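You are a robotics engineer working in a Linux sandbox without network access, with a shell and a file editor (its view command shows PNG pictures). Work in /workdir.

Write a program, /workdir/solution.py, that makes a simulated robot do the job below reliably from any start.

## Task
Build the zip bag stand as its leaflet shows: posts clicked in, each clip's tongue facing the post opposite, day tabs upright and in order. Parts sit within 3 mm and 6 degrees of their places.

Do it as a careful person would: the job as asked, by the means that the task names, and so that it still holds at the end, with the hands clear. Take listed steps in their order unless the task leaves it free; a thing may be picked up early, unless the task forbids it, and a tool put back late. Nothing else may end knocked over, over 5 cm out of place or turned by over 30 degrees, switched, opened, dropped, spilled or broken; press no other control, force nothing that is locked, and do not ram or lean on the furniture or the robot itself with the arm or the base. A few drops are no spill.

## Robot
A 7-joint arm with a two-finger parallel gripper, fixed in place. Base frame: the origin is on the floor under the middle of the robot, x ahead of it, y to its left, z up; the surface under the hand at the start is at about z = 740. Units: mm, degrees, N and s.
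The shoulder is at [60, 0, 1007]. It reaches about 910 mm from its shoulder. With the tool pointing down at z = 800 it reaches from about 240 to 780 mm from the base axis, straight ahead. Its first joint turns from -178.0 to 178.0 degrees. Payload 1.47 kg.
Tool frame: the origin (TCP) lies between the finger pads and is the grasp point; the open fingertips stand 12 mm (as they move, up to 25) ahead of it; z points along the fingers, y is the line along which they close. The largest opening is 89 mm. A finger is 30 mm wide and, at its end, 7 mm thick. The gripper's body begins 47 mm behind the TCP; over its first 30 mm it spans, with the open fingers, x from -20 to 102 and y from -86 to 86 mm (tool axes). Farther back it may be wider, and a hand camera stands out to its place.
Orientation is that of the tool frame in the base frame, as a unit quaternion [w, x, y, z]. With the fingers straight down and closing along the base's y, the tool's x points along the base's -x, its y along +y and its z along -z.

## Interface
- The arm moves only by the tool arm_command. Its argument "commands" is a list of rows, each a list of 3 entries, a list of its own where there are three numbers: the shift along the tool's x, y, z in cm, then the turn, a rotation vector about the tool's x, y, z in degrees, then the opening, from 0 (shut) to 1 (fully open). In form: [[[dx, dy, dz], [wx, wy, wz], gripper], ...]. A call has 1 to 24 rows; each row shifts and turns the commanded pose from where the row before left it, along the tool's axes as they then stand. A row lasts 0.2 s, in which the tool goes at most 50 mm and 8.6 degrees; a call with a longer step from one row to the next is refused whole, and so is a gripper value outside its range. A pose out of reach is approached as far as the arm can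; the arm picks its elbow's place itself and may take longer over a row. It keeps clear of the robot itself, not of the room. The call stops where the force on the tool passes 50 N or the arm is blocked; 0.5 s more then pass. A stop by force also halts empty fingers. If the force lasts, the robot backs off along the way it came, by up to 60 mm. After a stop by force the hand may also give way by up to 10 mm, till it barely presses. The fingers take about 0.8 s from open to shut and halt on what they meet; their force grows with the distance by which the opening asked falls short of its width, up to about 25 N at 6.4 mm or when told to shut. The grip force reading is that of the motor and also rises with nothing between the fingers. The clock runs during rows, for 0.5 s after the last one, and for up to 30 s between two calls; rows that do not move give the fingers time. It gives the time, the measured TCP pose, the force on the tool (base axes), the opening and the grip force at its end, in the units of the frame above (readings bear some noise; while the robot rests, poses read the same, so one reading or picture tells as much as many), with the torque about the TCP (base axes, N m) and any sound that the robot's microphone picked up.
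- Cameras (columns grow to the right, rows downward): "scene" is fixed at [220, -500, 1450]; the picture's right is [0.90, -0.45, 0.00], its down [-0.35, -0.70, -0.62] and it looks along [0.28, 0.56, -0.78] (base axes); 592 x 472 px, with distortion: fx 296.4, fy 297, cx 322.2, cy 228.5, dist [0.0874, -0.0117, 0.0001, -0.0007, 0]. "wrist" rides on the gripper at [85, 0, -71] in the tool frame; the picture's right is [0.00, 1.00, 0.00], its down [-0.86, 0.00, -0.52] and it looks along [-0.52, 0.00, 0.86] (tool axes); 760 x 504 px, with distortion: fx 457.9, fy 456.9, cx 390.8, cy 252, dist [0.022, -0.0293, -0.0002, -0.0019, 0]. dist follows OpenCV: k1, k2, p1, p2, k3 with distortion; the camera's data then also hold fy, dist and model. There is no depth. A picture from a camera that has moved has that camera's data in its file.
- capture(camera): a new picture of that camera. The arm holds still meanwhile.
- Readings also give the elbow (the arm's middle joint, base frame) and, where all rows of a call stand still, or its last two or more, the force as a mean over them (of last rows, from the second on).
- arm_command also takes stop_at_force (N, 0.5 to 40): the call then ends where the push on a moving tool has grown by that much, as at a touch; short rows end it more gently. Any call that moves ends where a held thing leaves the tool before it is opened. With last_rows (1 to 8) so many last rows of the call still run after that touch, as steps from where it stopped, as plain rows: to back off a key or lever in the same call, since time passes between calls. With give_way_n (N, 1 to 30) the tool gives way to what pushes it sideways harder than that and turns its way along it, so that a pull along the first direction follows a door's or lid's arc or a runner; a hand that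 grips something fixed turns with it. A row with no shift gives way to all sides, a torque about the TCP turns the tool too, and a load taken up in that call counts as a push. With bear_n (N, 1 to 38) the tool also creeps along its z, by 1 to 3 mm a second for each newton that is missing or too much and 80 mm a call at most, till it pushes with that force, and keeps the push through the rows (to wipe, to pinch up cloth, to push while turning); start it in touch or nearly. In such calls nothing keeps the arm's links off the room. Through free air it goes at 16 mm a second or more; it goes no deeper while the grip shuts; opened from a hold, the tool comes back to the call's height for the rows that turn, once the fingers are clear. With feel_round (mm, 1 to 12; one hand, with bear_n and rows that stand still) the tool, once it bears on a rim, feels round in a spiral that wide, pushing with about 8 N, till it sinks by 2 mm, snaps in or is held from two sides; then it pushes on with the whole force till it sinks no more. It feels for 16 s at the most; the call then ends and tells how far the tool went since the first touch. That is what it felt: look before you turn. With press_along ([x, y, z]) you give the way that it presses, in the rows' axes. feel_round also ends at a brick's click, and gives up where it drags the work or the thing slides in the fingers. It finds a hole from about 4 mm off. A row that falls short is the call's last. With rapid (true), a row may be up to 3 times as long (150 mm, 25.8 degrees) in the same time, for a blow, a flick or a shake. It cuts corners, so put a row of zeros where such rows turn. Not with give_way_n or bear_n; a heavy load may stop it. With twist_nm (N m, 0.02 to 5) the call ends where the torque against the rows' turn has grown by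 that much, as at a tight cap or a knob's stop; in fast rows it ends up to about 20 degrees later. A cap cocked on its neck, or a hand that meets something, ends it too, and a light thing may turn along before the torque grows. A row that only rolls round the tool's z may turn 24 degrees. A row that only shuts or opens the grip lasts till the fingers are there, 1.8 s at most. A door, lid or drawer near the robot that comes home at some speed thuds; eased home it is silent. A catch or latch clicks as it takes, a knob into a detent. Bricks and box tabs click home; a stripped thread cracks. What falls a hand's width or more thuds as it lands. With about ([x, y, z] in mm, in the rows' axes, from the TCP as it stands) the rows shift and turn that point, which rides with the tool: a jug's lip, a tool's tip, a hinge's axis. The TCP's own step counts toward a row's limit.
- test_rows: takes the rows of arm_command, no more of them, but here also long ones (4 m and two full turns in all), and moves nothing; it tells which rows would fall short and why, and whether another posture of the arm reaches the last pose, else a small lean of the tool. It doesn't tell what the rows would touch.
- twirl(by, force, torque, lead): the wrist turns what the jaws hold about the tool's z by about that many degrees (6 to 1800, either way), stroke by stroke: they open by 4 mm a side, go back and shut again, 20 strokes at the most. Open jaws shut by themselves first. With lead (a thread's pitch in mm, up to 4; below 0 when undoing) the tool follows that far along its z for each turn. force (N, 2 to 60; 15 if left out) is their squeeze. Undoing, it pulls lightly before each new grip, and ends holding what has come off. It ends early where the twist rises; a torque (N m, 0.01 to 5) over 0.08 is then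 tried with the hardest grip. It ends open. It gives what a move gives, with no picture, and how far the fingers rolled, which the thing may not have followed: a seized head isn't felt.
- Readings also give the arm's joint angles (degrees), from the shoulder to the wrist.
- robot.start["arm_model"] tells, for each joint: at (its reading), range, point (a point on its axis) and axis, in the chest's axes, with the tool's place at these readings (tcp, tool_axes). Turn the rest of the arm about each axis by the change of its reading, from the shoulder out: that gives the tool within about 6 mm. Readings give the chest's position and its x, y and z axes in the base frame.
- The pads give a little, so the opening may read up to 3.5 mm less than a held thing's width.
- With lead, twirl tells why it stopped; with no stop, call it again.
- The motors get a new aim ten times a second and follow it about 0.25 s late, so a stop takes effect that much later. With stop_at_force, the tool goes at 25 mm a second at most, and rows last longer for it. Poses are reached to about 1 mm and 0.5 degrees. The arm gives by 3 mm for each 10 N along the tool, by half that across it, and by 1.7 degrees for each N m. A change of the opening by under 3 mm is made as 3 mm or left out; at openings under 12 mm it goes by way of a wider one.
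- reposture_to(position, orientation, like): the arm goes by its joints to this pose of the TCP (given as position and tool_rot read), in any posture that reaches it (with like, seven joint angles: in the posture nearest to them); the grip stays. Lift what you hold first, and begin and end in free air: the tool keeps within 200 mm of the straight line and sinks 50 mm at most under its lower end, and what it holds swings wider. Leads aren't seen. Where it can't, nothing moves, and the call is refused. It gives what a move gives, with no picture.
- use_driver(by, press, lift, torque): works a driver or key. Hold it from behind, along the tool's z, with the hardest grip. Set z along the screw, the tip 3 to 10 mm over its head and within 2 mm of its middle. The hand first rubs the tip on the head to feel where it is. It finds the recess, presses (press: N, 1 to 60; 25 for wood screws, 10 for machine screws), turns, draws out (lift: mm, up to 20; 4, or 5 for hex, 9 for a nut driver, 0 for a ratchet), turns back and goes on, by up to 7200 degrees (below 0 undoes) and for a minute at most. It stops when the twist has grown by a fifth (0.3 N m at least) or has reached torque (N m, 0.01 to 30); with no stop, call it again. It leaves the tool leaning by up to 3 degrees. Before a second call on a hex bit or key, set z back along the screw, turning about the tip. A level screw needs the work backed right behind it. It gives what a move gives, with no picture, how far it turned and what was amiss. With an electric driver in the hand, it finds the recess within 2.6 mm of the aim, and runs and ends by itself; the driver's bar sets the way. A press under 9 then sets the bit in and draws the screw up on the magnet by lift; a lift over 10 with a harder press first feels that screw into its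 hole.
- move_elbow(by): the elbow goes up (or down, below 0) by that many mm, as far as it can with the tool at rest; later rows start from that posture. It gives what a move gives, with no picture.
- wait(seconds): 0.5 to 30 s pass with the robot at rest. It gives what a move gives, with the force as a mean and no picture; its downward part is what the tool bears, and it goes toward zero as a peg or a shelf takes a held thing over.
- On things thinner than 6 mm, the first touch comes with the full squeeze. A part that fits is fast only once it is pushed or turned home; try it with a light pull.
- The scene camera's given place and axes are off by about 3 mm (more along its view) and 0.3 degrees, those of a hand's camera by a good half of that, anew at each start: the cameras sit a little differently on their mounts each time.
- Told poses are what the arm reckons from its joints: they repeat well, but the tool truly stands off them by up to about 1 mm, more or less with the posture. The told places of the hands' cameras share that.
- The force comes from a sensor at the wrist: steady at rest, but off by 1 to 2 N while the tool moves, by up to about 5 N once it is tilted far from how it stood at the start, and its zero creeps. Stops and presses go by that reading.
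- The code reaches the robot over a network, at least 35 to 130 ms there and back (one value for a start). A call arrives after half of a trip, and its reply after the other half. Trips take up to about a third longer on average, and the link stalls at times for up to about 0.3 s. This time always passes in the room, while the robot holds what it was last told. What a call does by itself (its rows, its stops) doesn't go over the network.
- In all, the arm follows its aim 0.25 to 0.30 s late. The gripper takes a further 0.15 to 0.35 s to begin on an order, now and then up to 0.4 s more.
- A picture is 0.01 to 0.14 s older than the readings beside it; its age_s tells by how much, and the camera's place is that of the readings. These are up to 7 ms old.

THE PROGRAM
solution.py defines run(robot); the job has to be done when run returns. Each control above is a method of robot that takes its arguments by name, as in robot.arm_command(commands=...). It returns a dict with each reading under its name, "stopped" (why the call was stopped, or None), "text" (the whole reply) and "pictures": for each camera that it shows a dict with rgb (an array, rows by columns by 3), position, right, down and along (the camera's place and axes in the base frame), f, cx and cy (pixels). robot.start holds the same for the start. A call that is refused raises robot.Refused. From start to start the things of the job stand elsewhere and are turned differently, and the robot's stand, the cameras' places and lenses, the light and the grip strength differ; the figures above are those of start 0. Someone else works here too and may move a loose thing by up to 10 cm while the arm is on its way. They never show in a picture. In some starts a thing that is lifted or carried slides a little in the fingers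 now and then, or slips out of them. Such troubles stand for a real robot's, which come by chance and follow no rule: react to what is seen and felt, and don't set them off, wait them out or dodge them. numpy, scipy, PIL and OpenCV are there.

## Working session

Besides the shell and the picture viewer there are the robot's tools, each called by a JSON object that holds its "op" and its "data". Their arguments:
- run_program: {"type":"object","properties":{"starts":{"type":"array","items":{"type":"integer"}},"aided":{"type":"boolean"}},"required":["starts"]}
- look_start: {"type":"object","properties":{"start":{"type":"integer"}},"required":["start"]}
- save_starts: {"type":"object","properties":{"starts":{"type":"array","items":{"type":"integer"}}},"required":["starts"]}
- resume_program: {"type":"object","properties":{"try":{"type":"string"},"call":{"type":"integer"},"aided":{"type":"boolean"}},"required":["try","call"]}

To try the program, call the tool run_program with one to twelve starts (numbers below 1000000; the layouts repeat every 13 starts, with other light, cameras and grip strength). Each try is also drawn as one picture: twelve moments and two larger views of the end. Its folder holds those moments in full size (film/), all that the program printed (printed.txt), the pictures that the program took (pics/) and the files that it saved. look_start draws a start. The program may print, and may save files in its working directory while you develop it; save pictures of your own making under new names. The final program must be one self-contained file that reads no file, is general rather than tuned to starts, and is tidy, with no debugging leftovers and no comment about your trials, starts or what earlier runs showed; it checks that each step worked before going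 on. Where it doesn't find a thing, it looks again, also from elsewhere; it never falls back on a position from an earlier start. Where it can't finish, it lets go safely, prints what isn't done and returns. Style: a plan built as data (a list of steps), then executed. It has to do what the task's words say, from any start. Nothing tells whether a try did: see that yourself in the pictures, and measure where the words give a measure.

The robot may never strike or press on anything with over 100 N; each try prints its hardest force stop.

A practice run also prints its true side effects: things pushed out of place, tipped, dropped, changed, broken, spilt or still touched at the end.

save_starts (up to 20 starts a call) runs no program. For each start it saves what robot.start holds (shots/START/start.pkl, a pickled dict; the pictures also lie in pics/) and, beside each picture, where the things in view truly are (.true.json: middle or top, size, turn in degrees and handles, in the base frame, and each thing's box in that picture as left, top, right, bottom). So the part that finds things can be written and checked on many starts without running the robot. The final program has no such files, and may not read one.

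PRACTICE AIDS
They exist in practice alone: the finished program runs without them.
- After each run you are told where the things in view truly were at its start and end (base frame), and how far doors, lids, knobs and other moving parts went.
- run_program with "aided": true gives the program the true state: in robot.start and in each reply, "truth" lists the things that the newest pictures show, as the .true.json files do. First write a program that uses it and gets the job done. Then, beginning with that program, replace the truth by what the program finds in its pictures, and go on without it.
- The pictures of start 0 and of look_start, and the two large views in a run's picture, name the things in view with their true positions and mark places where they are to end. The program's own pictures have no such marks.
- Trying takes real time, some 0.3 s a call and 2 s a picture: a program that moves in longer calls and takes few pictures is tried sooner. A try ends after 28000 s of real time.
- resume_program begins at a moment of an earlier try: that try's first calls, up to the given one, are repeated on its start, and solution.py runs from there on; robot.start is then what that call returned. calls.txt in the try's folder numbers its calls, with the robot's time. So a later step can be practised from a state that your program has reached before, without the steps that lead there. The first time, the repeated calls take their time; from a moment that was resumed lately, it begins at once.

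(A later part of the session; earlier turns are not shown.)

```bash
cd /workdir && ls && wc -l src/* && cat src/10_geometry.py src/20_hand.py
```

```text
dev
pics
runs
shots
solution.py
src
start0
tmp
  211 src/10_geometry.py
   39 src/20_hand.py
  324 src/30_vision.py
  193 src/40_world.py
  270 src/50_arm.py
  121 src/60_grasp.py
  380 src/70_build.py
 1538 total
"""Builds the zip bag stand as its leaflet shows.

The hand camera surveys the table. The kit's parts are found by fitting their shapes to the
pictures' edges, and all else becomes a cloud of obstacle points. Each step of PLAN is then
done by picking a part, seating it under force guard and checking it in a new picture.
Lengths are in mm, angles in degrees, forces in N, and poses are 4 x 4 matrices.
"""
import itertools
from collections import namedtuple

import cv2
import numpy as np
from scipy import ndimage
from scipy.sparse import csgraph
from scipy.spatial import cKDTree
from scipy.spatial.transform import Rotation

TABLE = 740.0
X, Y, Z = np.eye(3)
SAME = np.eye(4)
inverse = np.linalg.inv


# ---------------------------------------------------------------- geometry

def unit(vectors):
    return vectors / np.maximum(np.linalg.norm(vectors, axis=-1, keepdims=True), 1e-9)


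def dot(a, b):
    return (a * b).sum(-1)


def frame(position=(0, 0, 0), axes=np.eye(3)):
    position = np.asarray(position, float)
    pose = np.zeros(np.broadcast_shapes(position.shape[:-1], axes.shape[:-2]) + (4, 4))
    pose[..., :3, :3], pose[..., :3, 3], pose[..., 3, 3] = axes, position, 1
    return pose


def rotation(axis, degrees):
    cross = np.cross(np.eye(3), unit(np.asarray(axis, float))[..., None, :])
    angle = np.radians(degrees)[..., None, None]
    return np.eye(3) + np.sin(angle) * cross + (1 - np.cos(angle)) * (cross @ cross)


def spin(axis, degrees):
    return frame(axes=rotation(axis, degrees))


def raised(pose, height):
    return frame(np.multiply.outer(height, Z)) @ pose


def twist(motion):
    """The pose reached by a shift (first three numbers) and a rotation vector (last three)."""
    return frame(motion[..., :3], rotation(motion[..., 3:], np.linalg.norm(motion[..., 3:], axis=-1)))


def moved(pose, motion, axes=np.eye(3)):
    """The pose shifted along the given axes and turned about them at its own origin."""
    pivot = frame(pose[:3, 3], axes)
    return pivot @ twist(motion) @ inverse(pivot) @ pose


def turned(pose, vectors):
    return vectors @ np.swapaxes(pose[..., :3, :3], -1, -2)


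def placed(pose, points):
    return turned(pose, points) + pose[..., None, :3, 3]


def apart(a, b):
    """The distance and the angle between poses."""
    cosine = ((a[..., :3, :3] * b[..., :3, :3]).sum((-1, -2)) - 1) / 2
    return np.linalg.norm(a[..., :3, 3] - b[..., :3, 3], axis=-1), np.degrees(np.arccos(np.clip(cosine, -1, 1)))


def grid(*axes):
    return np.array(list(itertools.product(*axes)), float)


def spaced(low, high, step):
    """The middles of equal pieces of a span, each about one step long."""
    count = max(1, round((high - low) / step))
    return low + (np.arange(count) + 0.5) * (high - low) / count


# ---------------------------------------------------------------- shapes

FACES = np.array([[0, 1, 3, 2], [4, 6, 7, 5], [0, 4, 5, 1], [2, 3, 7, 6], [0, 2, 6, 4], [1, 5, 7, 3]])
NO_SOLIDS = np.zeros((0, 8, 3))


def block(x, y, z, at=(0, 0, 0), foot=None):
    """A box's corners. A span is a width or (low, high); foot is its width in x at the bottom."""
    corners = grid(*[(-span / 2, span / 2) if np.isscalar(span) else span for span in (x, y, z)])
    if foot:
        corners[::2, 0] = np.sign(corners[::2, 0]) * foot / 2
    return corners + at


def planes(solids):
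    """The outward normals and the offsets of the blocks' faces."""
    faces = solids[:, FACES]
    normals = unit(np.cross(faces[:, :, 2] - faces[:, :, 0], faces[:, :, 3] - faces[:, :, 1]))
    return normals, dot(normals, faces[:, :, 0])


def outside(points, solids):
    """How far points lie outside the nearest block; below zero they are inside."""
    normals, offsets = planes(solids)
    heights = points.reshape(-1, 3) @ normals.reshape(-1, 3).T - offsets.ravel()
    return heights.reshape(points.shape[:-1] + offsets.shape).max(-1).min(-1, initial=1e3)


def hidden(eye, points, solids):
    """Which points the blocks hide from the eye."""
    normals, offsets = planes(solids)
    rate = ((points - eye) @ normals.reshape(-1, 3).T).reshape((len(points),) + offsets.shape) + 1e-9
    along = (offsets - 0.1 - normals @ eye) / rate
    enter, leave = np.where(rate < 0, along, 0).max(-1), np.where(rate > 0, along, 1).min(-1)
    return (enter < leave).any(-1)


def surface(solids, step):
    """Points spread over the blocks' outer faces, and their normals."""
    points, normals = [], []
    for face, normal in zip(solids[:, FACES].reshape(-1, 4, 3), planes(solids)[0].reshape(-1, 3)):
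        u, v = grid(*[np.linspace(0, 1, 2 + int(np.linalg.norm(face[k] - face[0]) / step)) for k in (1, 3)]).T
        points.append(np.stack([(1 - u) * (1 - v), u * (1 - v), u * v, (1 - u) * v], 1) @ face)
        normals.append(np.tile(normal, (len(u), 1)))
    points, normals = np.vstack(points), np.vstack(normals)
    free = outside(points + 0.2 * normals, solids) > 0
    return points[free], normals[free]


class Shape:
    """A thing made of blocks, with its edges and colours as the camera should find them.

    holes are cut out of the solids, and the faces inside the dark blocks are darker than the rest.
    twins are the turns that leave the thing as it is, doubles those that leave it nearly so.
    rests are the turns in which it can lie on a level top; widths are its grip widths by axis.
    """

    def __init__(self, name, tint, solids, holes=NO_SOLIDS, dark=NO_SOLIDS, twins=(), doubles=(), rests=(), widths=None):
        self.name, self.tint, self.widths = name, tint, widths
        self.solids, self.holes, self.dark = np.array(solids), np.array(holes), np.array(dark)
        self.twins, self.doubles = np.array([SAME, *twins]), np.array([SAME, *doubles])
        self.corners = self.solids.reshape(-1, 3)
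        self.radius = np.linalg.norm(self.corners, axis=1).max()
        self.rests = [raised(rest, -placed(rest, self.corners)[:, 2].min()) for rest in rests or [SAME]]
        self.skin = surface(self.solids, 3)[0]
        self.trace_edges()
        points, normals = surface(self.solids, max(3, self.radius / 25))
        inner = cKDTree(self.edges).query(points)[0] > 1.9
        self.patches, self.patch_normals = points[inner], normals[inner]
        self.patch_dark = outside(self.patches, np.vstack([self.holes, self.dark])) < 0.1

    def filled(self, points):
        return (outside(points, self.solids) < 0) & (outside(points, self.holes) > 0)

    def trace_edges(self):
        """Samples the outer creases, the rims of holes and the borders of dark blocks."""
        samples = []
        blocks = np.vstack([self.solids, self.holes])
        for index, (corners, normals) in enumerate(zip(blocks, planes(blocks)[0])):
            for a, b in itertools.combinations(range(6), 2):
                if a // 2 != b // 2:
                    start, end = corners[np.intersect1d(FACES[a], FACES[b])]
                    length = np.linalg.norm(end - start)
                    samples += [(start + s * unit(end - start), unit(end - start), normals[a], normals[b],
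                                 np.full(3, index >= len(self.solids)))
                                for s in spaced(0, length, max(3, length / 20, self.radius / 40))]
        points, tangents, first, second, rim = np.array(samples).transpose(1, 0, 2)
        around = points[:, None] + 0.2 * grid((-1, 1), (-1, 1)) @ np.stack([first, second], 1)
        filled = self.filled(around)
        count, dark = filled.sum(1), (filled & (outside(around, self.dark) < 0)).sum(1)
        border = (count == 2) & (dark == 1) & (outside(around[:, 0], self.dark) < 0)
        keep = (count == 1) | border
        self.edges, self.tangents = points[keep], tangents[keep]
        self.sides, self.marked = np.stack([first, second], 1)[keep], (border | (rim[:, 0] > 0))[keep]


HALF_TURN = spin(Z, 180)
COLUMNS = (-115, 0, 115)
FAR, NEAR, FRONT = 60, -36, -68
SOCKETS, SLOTS = grid(COLUMNS, (FAR, NEAR), [0]), grid(COLUMNS, [FRONT], [0])
RINGS, RACK_SOCKETS, HOLDER_SLOTS = grid(COLUMNS, [0], [0]), grid((-29, 29), (-52, 0, 52), [0]), grid([0], (-38, 0, 38), [0])
MOUNTS = [block(31.8, 21.8, (18, 38), at) for at in SOCKETS] + [block(53.4, 11.8, (18, 30), at) for at in SLOTS]
POST_FOOT = block(22, 12, (-65, -45))

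BASE = Shape("base", "wood", [block(340, 160, (0, 18))] + MOUNTS, dark=MOUNTS, doubles=[HALF_TURN])
RACK = Shape("post rack", "grey", [block(100, 136, (0, 8))] + [block(30, 20, (8, 30), at) for at in RACK_SOCKETS],
             holes=[block(24, 14, (8, 30), at) for at in RACK_SOCKETS], twins=[HALF_TURN])
HOLDER = Shape("tab holder", "grey", [block(64, 104, (0, 6))] + [block(53, 11, (6, 20), at) for at in HOLDER_SLOTS],
               twins=[HALF_TURN])
POST = Shape("post", "white", [POST_FOOT, block(22, 12, (-45, 65)), block(30, 18, (-15, -9))], dark=[POST_FOOT],
             twins=[HALF_TURN], doubles=[spin(Y, 180)], rests=[spin(X, 92.3), SAME, spin(Y, 93.1)], widths={0: 22, 1: 12})
RAIL = Shape("rail", "grey", [block(33.6, 23.6, 14, at) for at in RINGS] + [block(81.4, 14, 14, (x, 0, 0)) for x in (-57.5, 57.5)],
             holes=[block(24.6, 14.6, 14, at) for at in RINGS], twins=[HALF_TURN, spin(X, 180), spin(Y, 180)],
             rests=[SAME, spin(X, 90)], widths={1: 14, 2: 14})
CLIP = Shape("clip", "green", [block(28.7, 26.6, (9.5, 13.5)), block(28.7, (-5.4, 13.3), (-13.5, 9.5)),
                               block(28, (-13.3, -8.4), (-11.5, 9.5), foot=16.5)],
             holes=[block(23.5, 13.5, (-13.5, 9.5), (0, 3.95, 0))],
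             doubles=[frame(axes=axes) for axes in Rotation.create_group("O").as_matrix() if np.trace(axes) < 2.9],
             rests=[SAME, spin(X, 180), spin(X, 90), spin(X, -90), spin(Y, 90), spin(Y, -90)], widths={0: 28.7, 1: 26.6})
MON, TUE, WED = (
    Shape(f"{day} tab", tint, [block(45, 4, 46)], twins=[HALF_TURN], rests=[SAME, spin(X, -90)], widths={0: 45, 1: 4})
    for day, tint in (("MON", "yellow"), ("TUE", "red"), ("WED", "blue")))


# ---------------------------------------------------------------- the hand

WIDEST = 88.8
CAMERA = frame((85, 0, -71), np.array([[0, 1, 0], [-0.8566, 0, -0.5161], [-0.5161, 0, 0.8566]]).T)


def fingertip(width):
    """How far the fingertips stand ahead of the TCP at an opening."""
    return np.sqrt(55 ** 2 - (width / 2 - 9) ** 2) - 30


def fingers(width):
    """The fingers and their links as blocks in the tool frame."""
    sections = [(30, 0, 7, -18, 0), (30, 0, 12.3, -41, -18), (34, 1, 21, -55, -39), (34, 1, 36, -72, -52)]
    return np.array([block(across, sorted(side * (width / 2 + np.array([inner, outer]))), fingertip(width) + np.array([back, front]))
                     for across, inner, outer, back, front in sections for side in (-1, 1)])


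def hand(width):
    """The fingers, the gripper's body, its plug, the wrist and the camera with its stalk."""
    body = [block(40, max(100, width + 76), (-100, -47)), block(76, 104, (-153, -77)), block((-66, -34), 50, (-140, -86)),
            block(90, 90, (-295, -150)), block((30, 100), 18, (-118, -80)), placed(CAMERA, block(28, 28, (-28, 0)))]
    return np.vstack([fingers(width), body])


def balls(solids, largest=np.inf):
    """Spheres that fill the blocks: their centres and radii."""
    centres, radii = [], []
    for corners in solids:
        spans = corners[[4, 2, 1]] - corners[0]
        lengths = np.linalg.norm(spans, axis=1)
        radius = min(lengths.min() / 2, largest)
        steps = grid(*[np.linspace(radius, length - radius, 1 + int(np.ceil((length - 2.1 * radius) / (1.3 * radius))))
                       for length in lengths])
        centres.append(corners[0] + steps @ unit(spans))
        radii.append(np.full(len(steps), 1.12 * radius))
    return np.vstack(centres), np.concatenate(radii)
```

```bash
cd /workdir && cat src/30_vision.py
```

```text
# ---------------------------------------------------------------- vision

HUES = {"green": (132, 38), "yellow": (52, 17), "red": (3, 18), "blue": (212, 22), "wood": (36, 17)}
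RESTING = np.array([20, 20, 1, 0.4, 0.4, 10])
UPRIGHT = np.array([20, 20, 1, 0.2, 0.2, 10])
LEVEL = np.array([20, 20, 0.005, 0.002, 0.002, 10])
ERROR_SPREAD = np.array([0.035] * 7 + [1.5] * 3 + [0.2] * 3)
Match = namedtuple("Match", "pose support")


def tinted(rgb, tint):
    """Which colours are of the given tint; white and grey stand for all that have no strong hue."""
    hsv = cv2.cvtColor(np.float32(rgb).reshape(-1, 1, 3), cv2.COLOR_RGB2HSV).reshape(rgb.shape)
    if tint not in HUES:
        return hsv[..., 1] < 0.4
    hue, play = HUES[tint]
    return (np.abs((hsv[..., 0] - hue + 180) % 360 - 180) < play) & (hsv[..., 1] > 0.27)


def lookup(image, pixels, fill=0):
    """An image's values at a table of pixel positions."""
    return cv2.remap(image, np.float32(pixels), None, cv2.INTER_LINEAR, borderValue=(fill,) * 4)


class View:
    """A picture of the hand camera, freed of distortion."""

    def __init__(self, picture, blockers, sway, errors):
        """blockers are the blocks that ride with the tool; sway is how the tool moves with each joint."""
        axes = Rotation.from_matrix(np.array([picture["right"], picture["down"], picture["along"]]).T).as_matrix()
        self.told, self.blockers, self.sway = frame(picture["position"], axes) @ inverse(CAMERA), blockers, sway
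        self.correct(errors)
        self.lens = np.array([[picture["f"], 0, picture["cx"]], [0, picture.get("fy", picture["f"]), picture["cy"]], [0, 0, 1]])
        self.size = picture["rgb"].shape[1::-1]
        maps = cv2.initUndistortRectifyMap(self.lens, np.float64(picture.get("dist", [0] * 5)), None, self.lens, self.size, cv2.CV_32FC1)
        self.rgb = cv2.GaussianBlur(cv2.remap(picture["rgb"], *maps, cv2.INTER_CUBIC, borderMode=cv2.BORDER_REPLICATE), (0, 0), 0.7)
        self.grain = np.median(np.linalg.norm(np.diff(np.float32(self.rgb[::4]), axis=1), axis=2))
        self.clear = np.zeros(self.size[::-1], np.uint8)
        self.clear[5:-5, 5:-5] = 1
        for outline in self.project(placed(self.tool, blockers)):
            hull = cv2.convexHull(np.int32(np.clip(outline, -8000, 8000)))
            cv2.polylines(cv2.fillConvexPoly(self.clear, hull, 0), [hull], True, 0, 30)
        self.edge_field = None

    def correct(self, errors):
        """Sets the tool's and the camera's poses from the errors of the seven joints and of the camera's mount."""
        self.tool = self.told @ twist(self.sway @ errors[:7])
        self.pose = self.tool @ CAMERA @ twist(errors[7:])

    @property
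    def eye(self):
        return self.pose[:3, 3]

    @property
    def matrix(self):
        return self.lens @ inverse(self.pose)[:3]

    def project(self, points):
        pixels = (points - self.eye) @ self.pose[:3, :3] @ self.lens.T
        return pixels[..., :2] / np.maximum(pixels[..., 2:], 1)

    def rays(self, pixels):
        return np.c_[pixels, np.ones(len(pixels))] @ inverse(self.lens).T @ self.pose[:3, :3].T

    def frames(self, points, border=6):
        pixels = self.project(points)
        return ((pixels > border) & (pixels < np.subtract(self.size, border))).all(-1)

    def shows(self, points, solids):
        """Which points lie in the picture and behind neither the blocks nor the fingers."""
        shown = self.frames(points)
        if shown.any():
            solids = np.vstack([solids, placed(self.tool, self.blockers)])
            pixels, outlines = self.project(points[shown]), self.project(solids)
            across = ((outlines.max(1) > pixels.min(0)) & (outlines.min(1) < pixels.max(0))).all(1)
            shown[shown] = ~hidden(self.eye, points[shown], solids[across])
        return shown

    def edges(self):
        """The edge pixels, and for each the doubled heading of a level edge there, weighted by its strength."""
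        slopes = np.stack([cv2.Sobel(self.rgb, cv2.CV_16S, *order) for order in ((1, 0), (0, 1))])
        floor = 8 * (1 + self.grain)
        rows, columns = np.nonzero(cv2.Canny(*slopes, floor, 1.6 * floor, L2gradient=True) & self.clear)
        slopes = np.float32(slopes[:, rows, columns])
        slopes = slopes[:, np.arange(len(rows)), np.linalg.norm(slopes, axis=0).argmax(1)].T
        pixels = np.c_[columns, rows]
        normals = np.c_[slopes, -dot(slopes, pixels)] @ self.lens @ self.pose[:3, :3].T
        doubled = 2 * np.arctan2(normals[:, 1], normals[:, 0])
        strength = np.minimum(1, np.linalg.norm(slopes, axis=1) / (2 * floor))
        return pixels, np.c_[np.cos(doubled), np.sin(doubled)] * strength[:, None]

    @property
    def field(self):
        """The edges' headings as a smooth image of bytes, with 128 for zero."""
        if self.edge_field is None:
            pixels, headings = self.edges()
            field = np.zeros(self.size[::-1] + (2,), np.float32)
            field[pixels[:, 1], pixels[:, 0]] = headings
            field = 3.3 * cv2.GaussianBlur(field, (0, 0), 1.2)
            self.edge_field = np.uint8(128.5 + 127 * field / np.maximum(1, np.linalg.norm(field, axis=2, keepdims=True)))
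        return self.edge_field

    def nearest_edges(self, pixels, tangents, reach):
        """For each pixel, the offset across its tangent to the best edge within reach, and that edge's weight."""
        steps = np.arange(-2 * round(reach) - 3, 2 * round(reach) + 4) / 2
        lines = pixels[:, None] + steps[:, None] * (tangents[:, None, ::-1] * [-1, 1])
        before, middle, after = (np.float32(lookup(self.rgb, lines + shift * tangents[:, None])) for shift in (-1.5, 0, 1.5))
        profile = (before + middle + after) / 3
        across = np.linalg.norm(profile[:, 2:] - profile[:, :-2], axis=2)
        left, here, right = across[:, :-2], across[:, 1:-1], across[:, 2:]
        floor = 1.5 + self.grain
        peaks = (here >= left) & (here > right) & (here > floor) & (np.linalg.norm(after - before, axis=2)[:, 2:-2] < 1.3 * here)
        merit = peaks * np.sqrt(np.minimum(here, 40)) * np.exp(-(steps[2:-2] / reach) ** 2)
        best = np.arange(len(pixels)), merit.argmax(1)
        nudge = (left - right)[best] / np.minimum((left - 2 * here + right)[best], -1e-6)
        return steps[2:-2][best[1]] + np.clip(nudge, -1, 1) / 4, peaks[best] * np.minimum(1, here[best] / (4 * floor))

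    def compare(self, points, tangents, reach):
        """The offsets from edge points to the picture's edges, their weights and their slopes in space.

        They count in pixels, or in half millimetres where those are larger.
        """
        matrix, pixels = self.matrix, self.project(points)
        depths = points @ matrix[2, :3] + matrix[2, 3]
        slopes = (matrix[:2, :3] - pixels[:, :, None] * matrix[2, :3]) / depths[:, None, None]
        along = unit(dot(slopes, tangents[:, None]))
        offsets, weights = self.nearest_edges(pixels, along, max(2, reach * self.lens[0, 0] / np.median(depths)))
        slopes = along[:, :1] * slopes[:, 1] - along[:, 1:] * slopes[:, 0]
        grain = np.maximum(1, 0.5 * np.linalg.norm(slopes, axis=1))
        return offsets / grain, weights, slopes / grain[:, None]


def levers(slopes, points, pivot):
    """How the offsets change as the points are shifted along a pivot's axes and turned about them."""
    return np.hstack([slopes @ pivot[:3, :3], np.radians(np.cross(points - pivot[:3, 3], slopes)) @ pivot[:3, :3]])


def robust_step(slopes, offsets, weights, softness, so_far, spread):
    """The least-squares step that discounts stray offsets and keeps the whole change within its spread."""
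    step = np.zeros(len(spread))
    for _ in range(5):
        weighted = slopes.T * (weights / (1 + ((offsets - slopes @ step.astype(slopes.dtype)) / softness) ** 2))
        step = np.linalg.solve(weighted @ slopes + np.diag(2.0 / spread ** 2), weighted @ offsets - 2 * so_far / spread ** 2)
    return step


def sightings(shape, pose, views, others):
    """The views that show a shape, each with the indices of the edge samples shown and which of them must stand out."""
    seen, points, solids = [], placed(pose, shape.edges), np.vstack([placed(pose, shape.solids), others])
    for view in views:
        shown = np.nonzero(view.shows(points, solids))[0]
        facing = dot(shape.sides[shown], (placed(inverse(pose), view.eye[None]) - shape.edges[shown])[:, None]) > 0
        outline = shape.marked[shown] | (facing[:, 0] != facing[:, 1])
        if outline.sum() >= 6:
            seen.append((view, shown, outline))
    return seen


def fit(shape, pose, views, others=NO_SOLIDS, spread=RESTING, axes=np.eye(3), reaches=(4, 2.5, 1.5, 1)):
    """Moves a pose till the shape's edges lie on the pictures' edges.

    spread is how far it is expected to shift along the axes and turn about them. The match's support
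    is the share of the shape's outline that the pictures confirm, with its short edges counting for more.
    """
    change = np.zeros(6)
    for stage, reach in enumerate(reaches):
        if stage % 2 == 0:
            seen = sightings(shape, pose, views, others)
        if not seen:
            return Match(pose, 0.0)
        rows = []
        for view, shown, outline in seen:
            points = placed(pose, shape.edges[shown])
            offsets, weights, slopes = view.compare(points, turned(pose, shape.tangents[shown]), reach)
            rows.append((levers(slopes, points, frame(pose[:3, 3], axes)), offsets, weights, outline, shown))
        slopes, offsets, weights, outline, shown = (np.concatenate(column) for column in zip(*rows))
        step = robust_step(slopes, offsets, weights * np.where(outline, 1, 0.5), 0.45 * reach, change, spread)
        pose, change = moved(pose, step, axes), change + step
    hits = (np.abs(offsets - slopes @ step) < 1.2) & (weights > 0)
    direction = np.abs(shape.tangents[shown]).argmax(1)
    counts, confirmed = np.bincount(direction, outline), np.bincount(direction, outline & hits)
    return Match(pose, np.average(confirmed / (counts + 1), weights=np.sqrt(counts)))


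def calibrate(things, views, errors, reaches):
    """Adjusts the things' poses and the errors of the joints and the camera's mount till all views agree."""
    spread = np.concatenate([ERROR_SPREAD] + [LEVEL if thing.shape is BASE else RESTING for thing in things])
    change = np.r_[errors, np.zeros(6 * len(things))]
    for stage, reach in enumerate(reaches):
        if stage % 2 == 0:
            seen = [sightings(thing.shape, thing.pose, views, NO_SOLIDS) for thing in things]
        rows = []
        for index, thing in enumerate(things):
            for view, shown, outline in seen[index]:
                some = shown[outline][::3]
                points = placed(thing.pose, thing.shape.edges[some])
                offsets, weights, slopes = view.compare(points, turned(thing.pose, thing.shape.tangents[some]), reach)
                block = np.zeros((len(points), len(spread)), np.float32)
                block[:, :13] = -np.hstack([levers(slopes, points, view.tool) @ view.sway, levers(slopes, points, view.pose)])
                block[:, 13 + 6 * index:19 + 6 * index] = levers(slopes, points, frame(thing.place))
                rows.append((block, np.float32(offsets), np.float32(weights)))
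        step = robust_step(*(np.concatenate(column) for column in zip(*rows)), 0.45 * reach, change, spread)
        change = change + step
        for thing, motion in zip(things, step[13:].reshape(-1, 6)):
            thing.pose = moved(thing.pose, motion)
        for view in views:
            view.correct(change[:13])
    return change[:13]


def colouring(shape, pose, views, others=NO_SOLIDS):
    """The share of the shape's plain faces that show its tint, and how bright its dark faces are beside them."""
    points, normals = placed(pose, shape.patches), turned(pose, shape.patch_normals)
    plain, dimness = [np.zeros(1)], []
    for view in views:
        shown = dot(normals, unit(view.eye - points)) > 0.3
        shown[shown] = view.shows(points[shown], np.vstack([placed(pose, shape.solids), others]))
        if shown.any():
            rgb, dark = lookup(view.rgb, view.project(points[shown])[None])[0], shape.patch_dark[shown]
            plain.append(tinted(rgb, shape.tint)[~dark])
            if dark.sum() > 2 and (~dark).sum() > 2:
                dimness.append(rgb[dark].max(1).mean() / (1 + np.median(rgb[~dark].max(1))))
    return np.concatenate(plain).mean(), np.median(dimness) if dimness else np.nan


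class Sheet:
    """The views laid flat on a level plane and averaged, so that only edges at that height stay sharp."""

    def __init__(self, views, height, area, step=1.5):
        low, high = area
        self.low, self.step = low, step
        size = np.int32((high - low) / step) + 1
        total = np.zeros((size[1], size[0], 6), np.float32)
        for view in views:
            reach = 0.85 * (view.eye[2] - height)
            first = np.clip(np.int32((view.eye[:2] - reach - low) / step), 0, size)
            last = np.clip(np.int32((view.eye[:2] + reach - low) / step), 0, size)
            if (last > first).all():
                corner = low + first * step
                warp = view.matrix @ [[step, 0, corner[0]], [0, step, corner[1]], [0, 0, height], [0, 0, 1]]
                field, rgb, clear = (cv2.warpPerspective(image, warp, tuple(map(int, last - first)), flags=cv2.INTER_LINEAR | cv2.WARP_INVERSE_MAP)
                                     for image in (view.field, view.rgb, view.clear))
                x, y = (np.float32(corner[k] + step * np.arange(last[k] - first[k]) - view.eye[k]) / reach for k in (0, 1))
                weight = clear * np.maximum(0, 1 - x ** 2 - y[:, None] ** 2, dtype=np.float32)
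                total[first[1]:last[1], first[0]:last[0]] += np.dstack([np.float32(field) / 127 - 128 / 127, rgb, clear]) * weight[..., None]
        self.weight = total[..., 5]
        self.field, self.rgb = total[..., :2] / (total[..., 5:] + 0.8), total[..., 2:5] / (total[..., 5:] + 1e-6)

    def at(self, image, points):
        cells = np.clip(np.int32((points[..., :2] - self.low) / self.step + 0.5), 0, np.subtract(image.shape[1::-1], 1))
        return image[cells[..., 1], cells[..., 0]]


def proposals(shape, rest, views, area, count, taken=NO_SOLIDS):
    """Likely poses of a shape that lies as in the rest pose, in an area and outside the taken blocks; the best first."""
    points, tangents = placed(rest, shape.edges), turned(rest, shape.tangents)
    upper = (turned(rest, shape.sides)[..., 2].max(1) > 0.9) & (points[:, 2] > points[:, 2].max() - 6.5)
    points, tangents = points[upper], tangents[upper]
    headings = np.arctan2(tangents[:, 1], tangents[:, 0]) + np.pi / 2
    sheet = Sheet(views, np.median(points[:, 2]), area)
    field = cv2.GaussianBlur(sheet.field, (0, 0), 0.8)
    strength = np.linalg.norm(field, axis=2)
    patches = placed(rest, shape.patches)[(turned(rest, shape.patch_normals)[:, 2] > 0.9) & ~shape.patch_dark]
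    patches = patches[np.linspace(0, len(patches) - 1, 9).astype(int)]
    coloured = cv2.dilate(np.uint8(tinted(sheet.rgb, shape.tint)), np.ones((9, 9)))
    rows, columns = np.nonzero((strength > 0.2) & (cv2.dilate(coloured, np.ones((7, 7))) > 0))
    spots = np.c_[sheet.low + np.c_[columns, rows] * sheet.step, np.zeros(len(rows))]
    across = np.arctan2(field[rows, columns, 1], field[rows, columns, 0]) / 2

    def best(poses, samples, kept):
        some = np.linspace(0, len(points) - 1, samples).astype(int)
        doubled = 2 * (headings[some] + np.arctan2(poses[:, 1, 0], poses[:, 0, 0])[:, None])
        scores = dot(sheet.at(field, placed(poses, points[some])), np.stack([np.cos(doubled), np.sin(doubled)], -1)).mean(1)
        order = np.argsort(-scores)[:kept]
        return poses[order[scores[order] > 0.1]]

    likely = []
    for anchor, flip in itertools.product(np.linspace(0, len(points) - 1, 4).astype(int), (0, 180)):
        poses = frame(spots, rotation(Z, np.degrees(across - headings[anchor]) + flip)) @ frame(-points[anchor] * [1, 1, 0])
        likely.append(best(poses[sheet.at(coloured, placed(poses, patches)).mean(1) > 0.5], 12, 600))
    poses = best(np.vstack(likely), 100, 4000)
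    poses, chosen = poses @ rest, []
    poses = poses[outside(poses[:, :3, 3], taken) > 5]
    while len(poses) and len(chosen) < count:
        chosen.append(poses[0])
        poses = poses[apart(poses, poses[0])[0] > np.clip(shape.radius / 4, 12, 20)]
    return chosen


def edge_cloud(views):
    """The points in space at which several views agree on an edge."""
    found = []
    for index, view in enumerate(views):
        others = sorted((other for other in views if np.linalg.norm(other.eye - view.eye) > 40),
                        key=lambda other: np.linalg.norm(other.eye - view.eye))[:11]
        pixels, headings = view.edges()
        some = np.random.default_rng(index).permutation(len(pixels))[:4500]
        rays, headings = view.rays(pixels[some]), np.float32(unit(headings[some]))
        steep = rays[:, 2] < -0.5
        rays, headings = rays[steep] / -rays[steep, 2:], headings[steep]
        if len(others) < 3 or not len(rays):
            continue
        nearness = np.linspace(1, 2.1, 130, dtype=np.float32) / np.float32(view.eye[2] - TABLE + 6)
        agreement, witnesses = np.zeros((2, len(rays), len(nearness)), np.float32)
        for other in others:
            start, way = np.float32(other.matrix @ np.r_[view.eye, 1]), np.float32(rays @ other.matrix[:, :3].T)
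            u, v, w = (way[:, k, None] + start[k] * nearness for k in range(3))
            spots = np.dstack([u / w, v / w])
            bearing = 2 * np.arctan2(*(other.eye - view.eye)[1::-1])
            crosswise = np.float32(np.sqrt(0.51 + 0.49 * headings @ [[np.cos(bearing)], [np.sin(bearing)]]))
            field, weight = np.float32(lookup(other.field, spots, 128)) - 128, lookup(other.clear, spots) * crosswise
            agreement += weight * np.clip((field[..., 0] * headings[:, :1] + field[..., 1] * headings[:, 1:]) / 100, 0, 1)
            witnesses += weight
        score = agreement / (witnesses + 1)
        best = score.argmax(1)
        rival = np.where(np.abs(np.arange(len(nearness)) - best[:, None]) > 5, score, 0).max(1)
        sure = (score.max(1) > 0.6) & (score.max(1) - rival > 0.14)
        found.append(np.c_[view.eye + rays[sure] / nearness[best[sure], None], np.full(sure.sum(), index)])
    points = np.vstack(found + [np.zeros((0, 4))])
    distances, neighbours = cKDTree(points[:, :3]).query(points[:, :3], 8, distance_upper_bound=4)
    seconded = (np.isfinite(distances) & (np.r_[points[:, 3], 0][neighbours] != points[:, 3:])).sum(1) >= 2
    return points[seconded, :3]
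```

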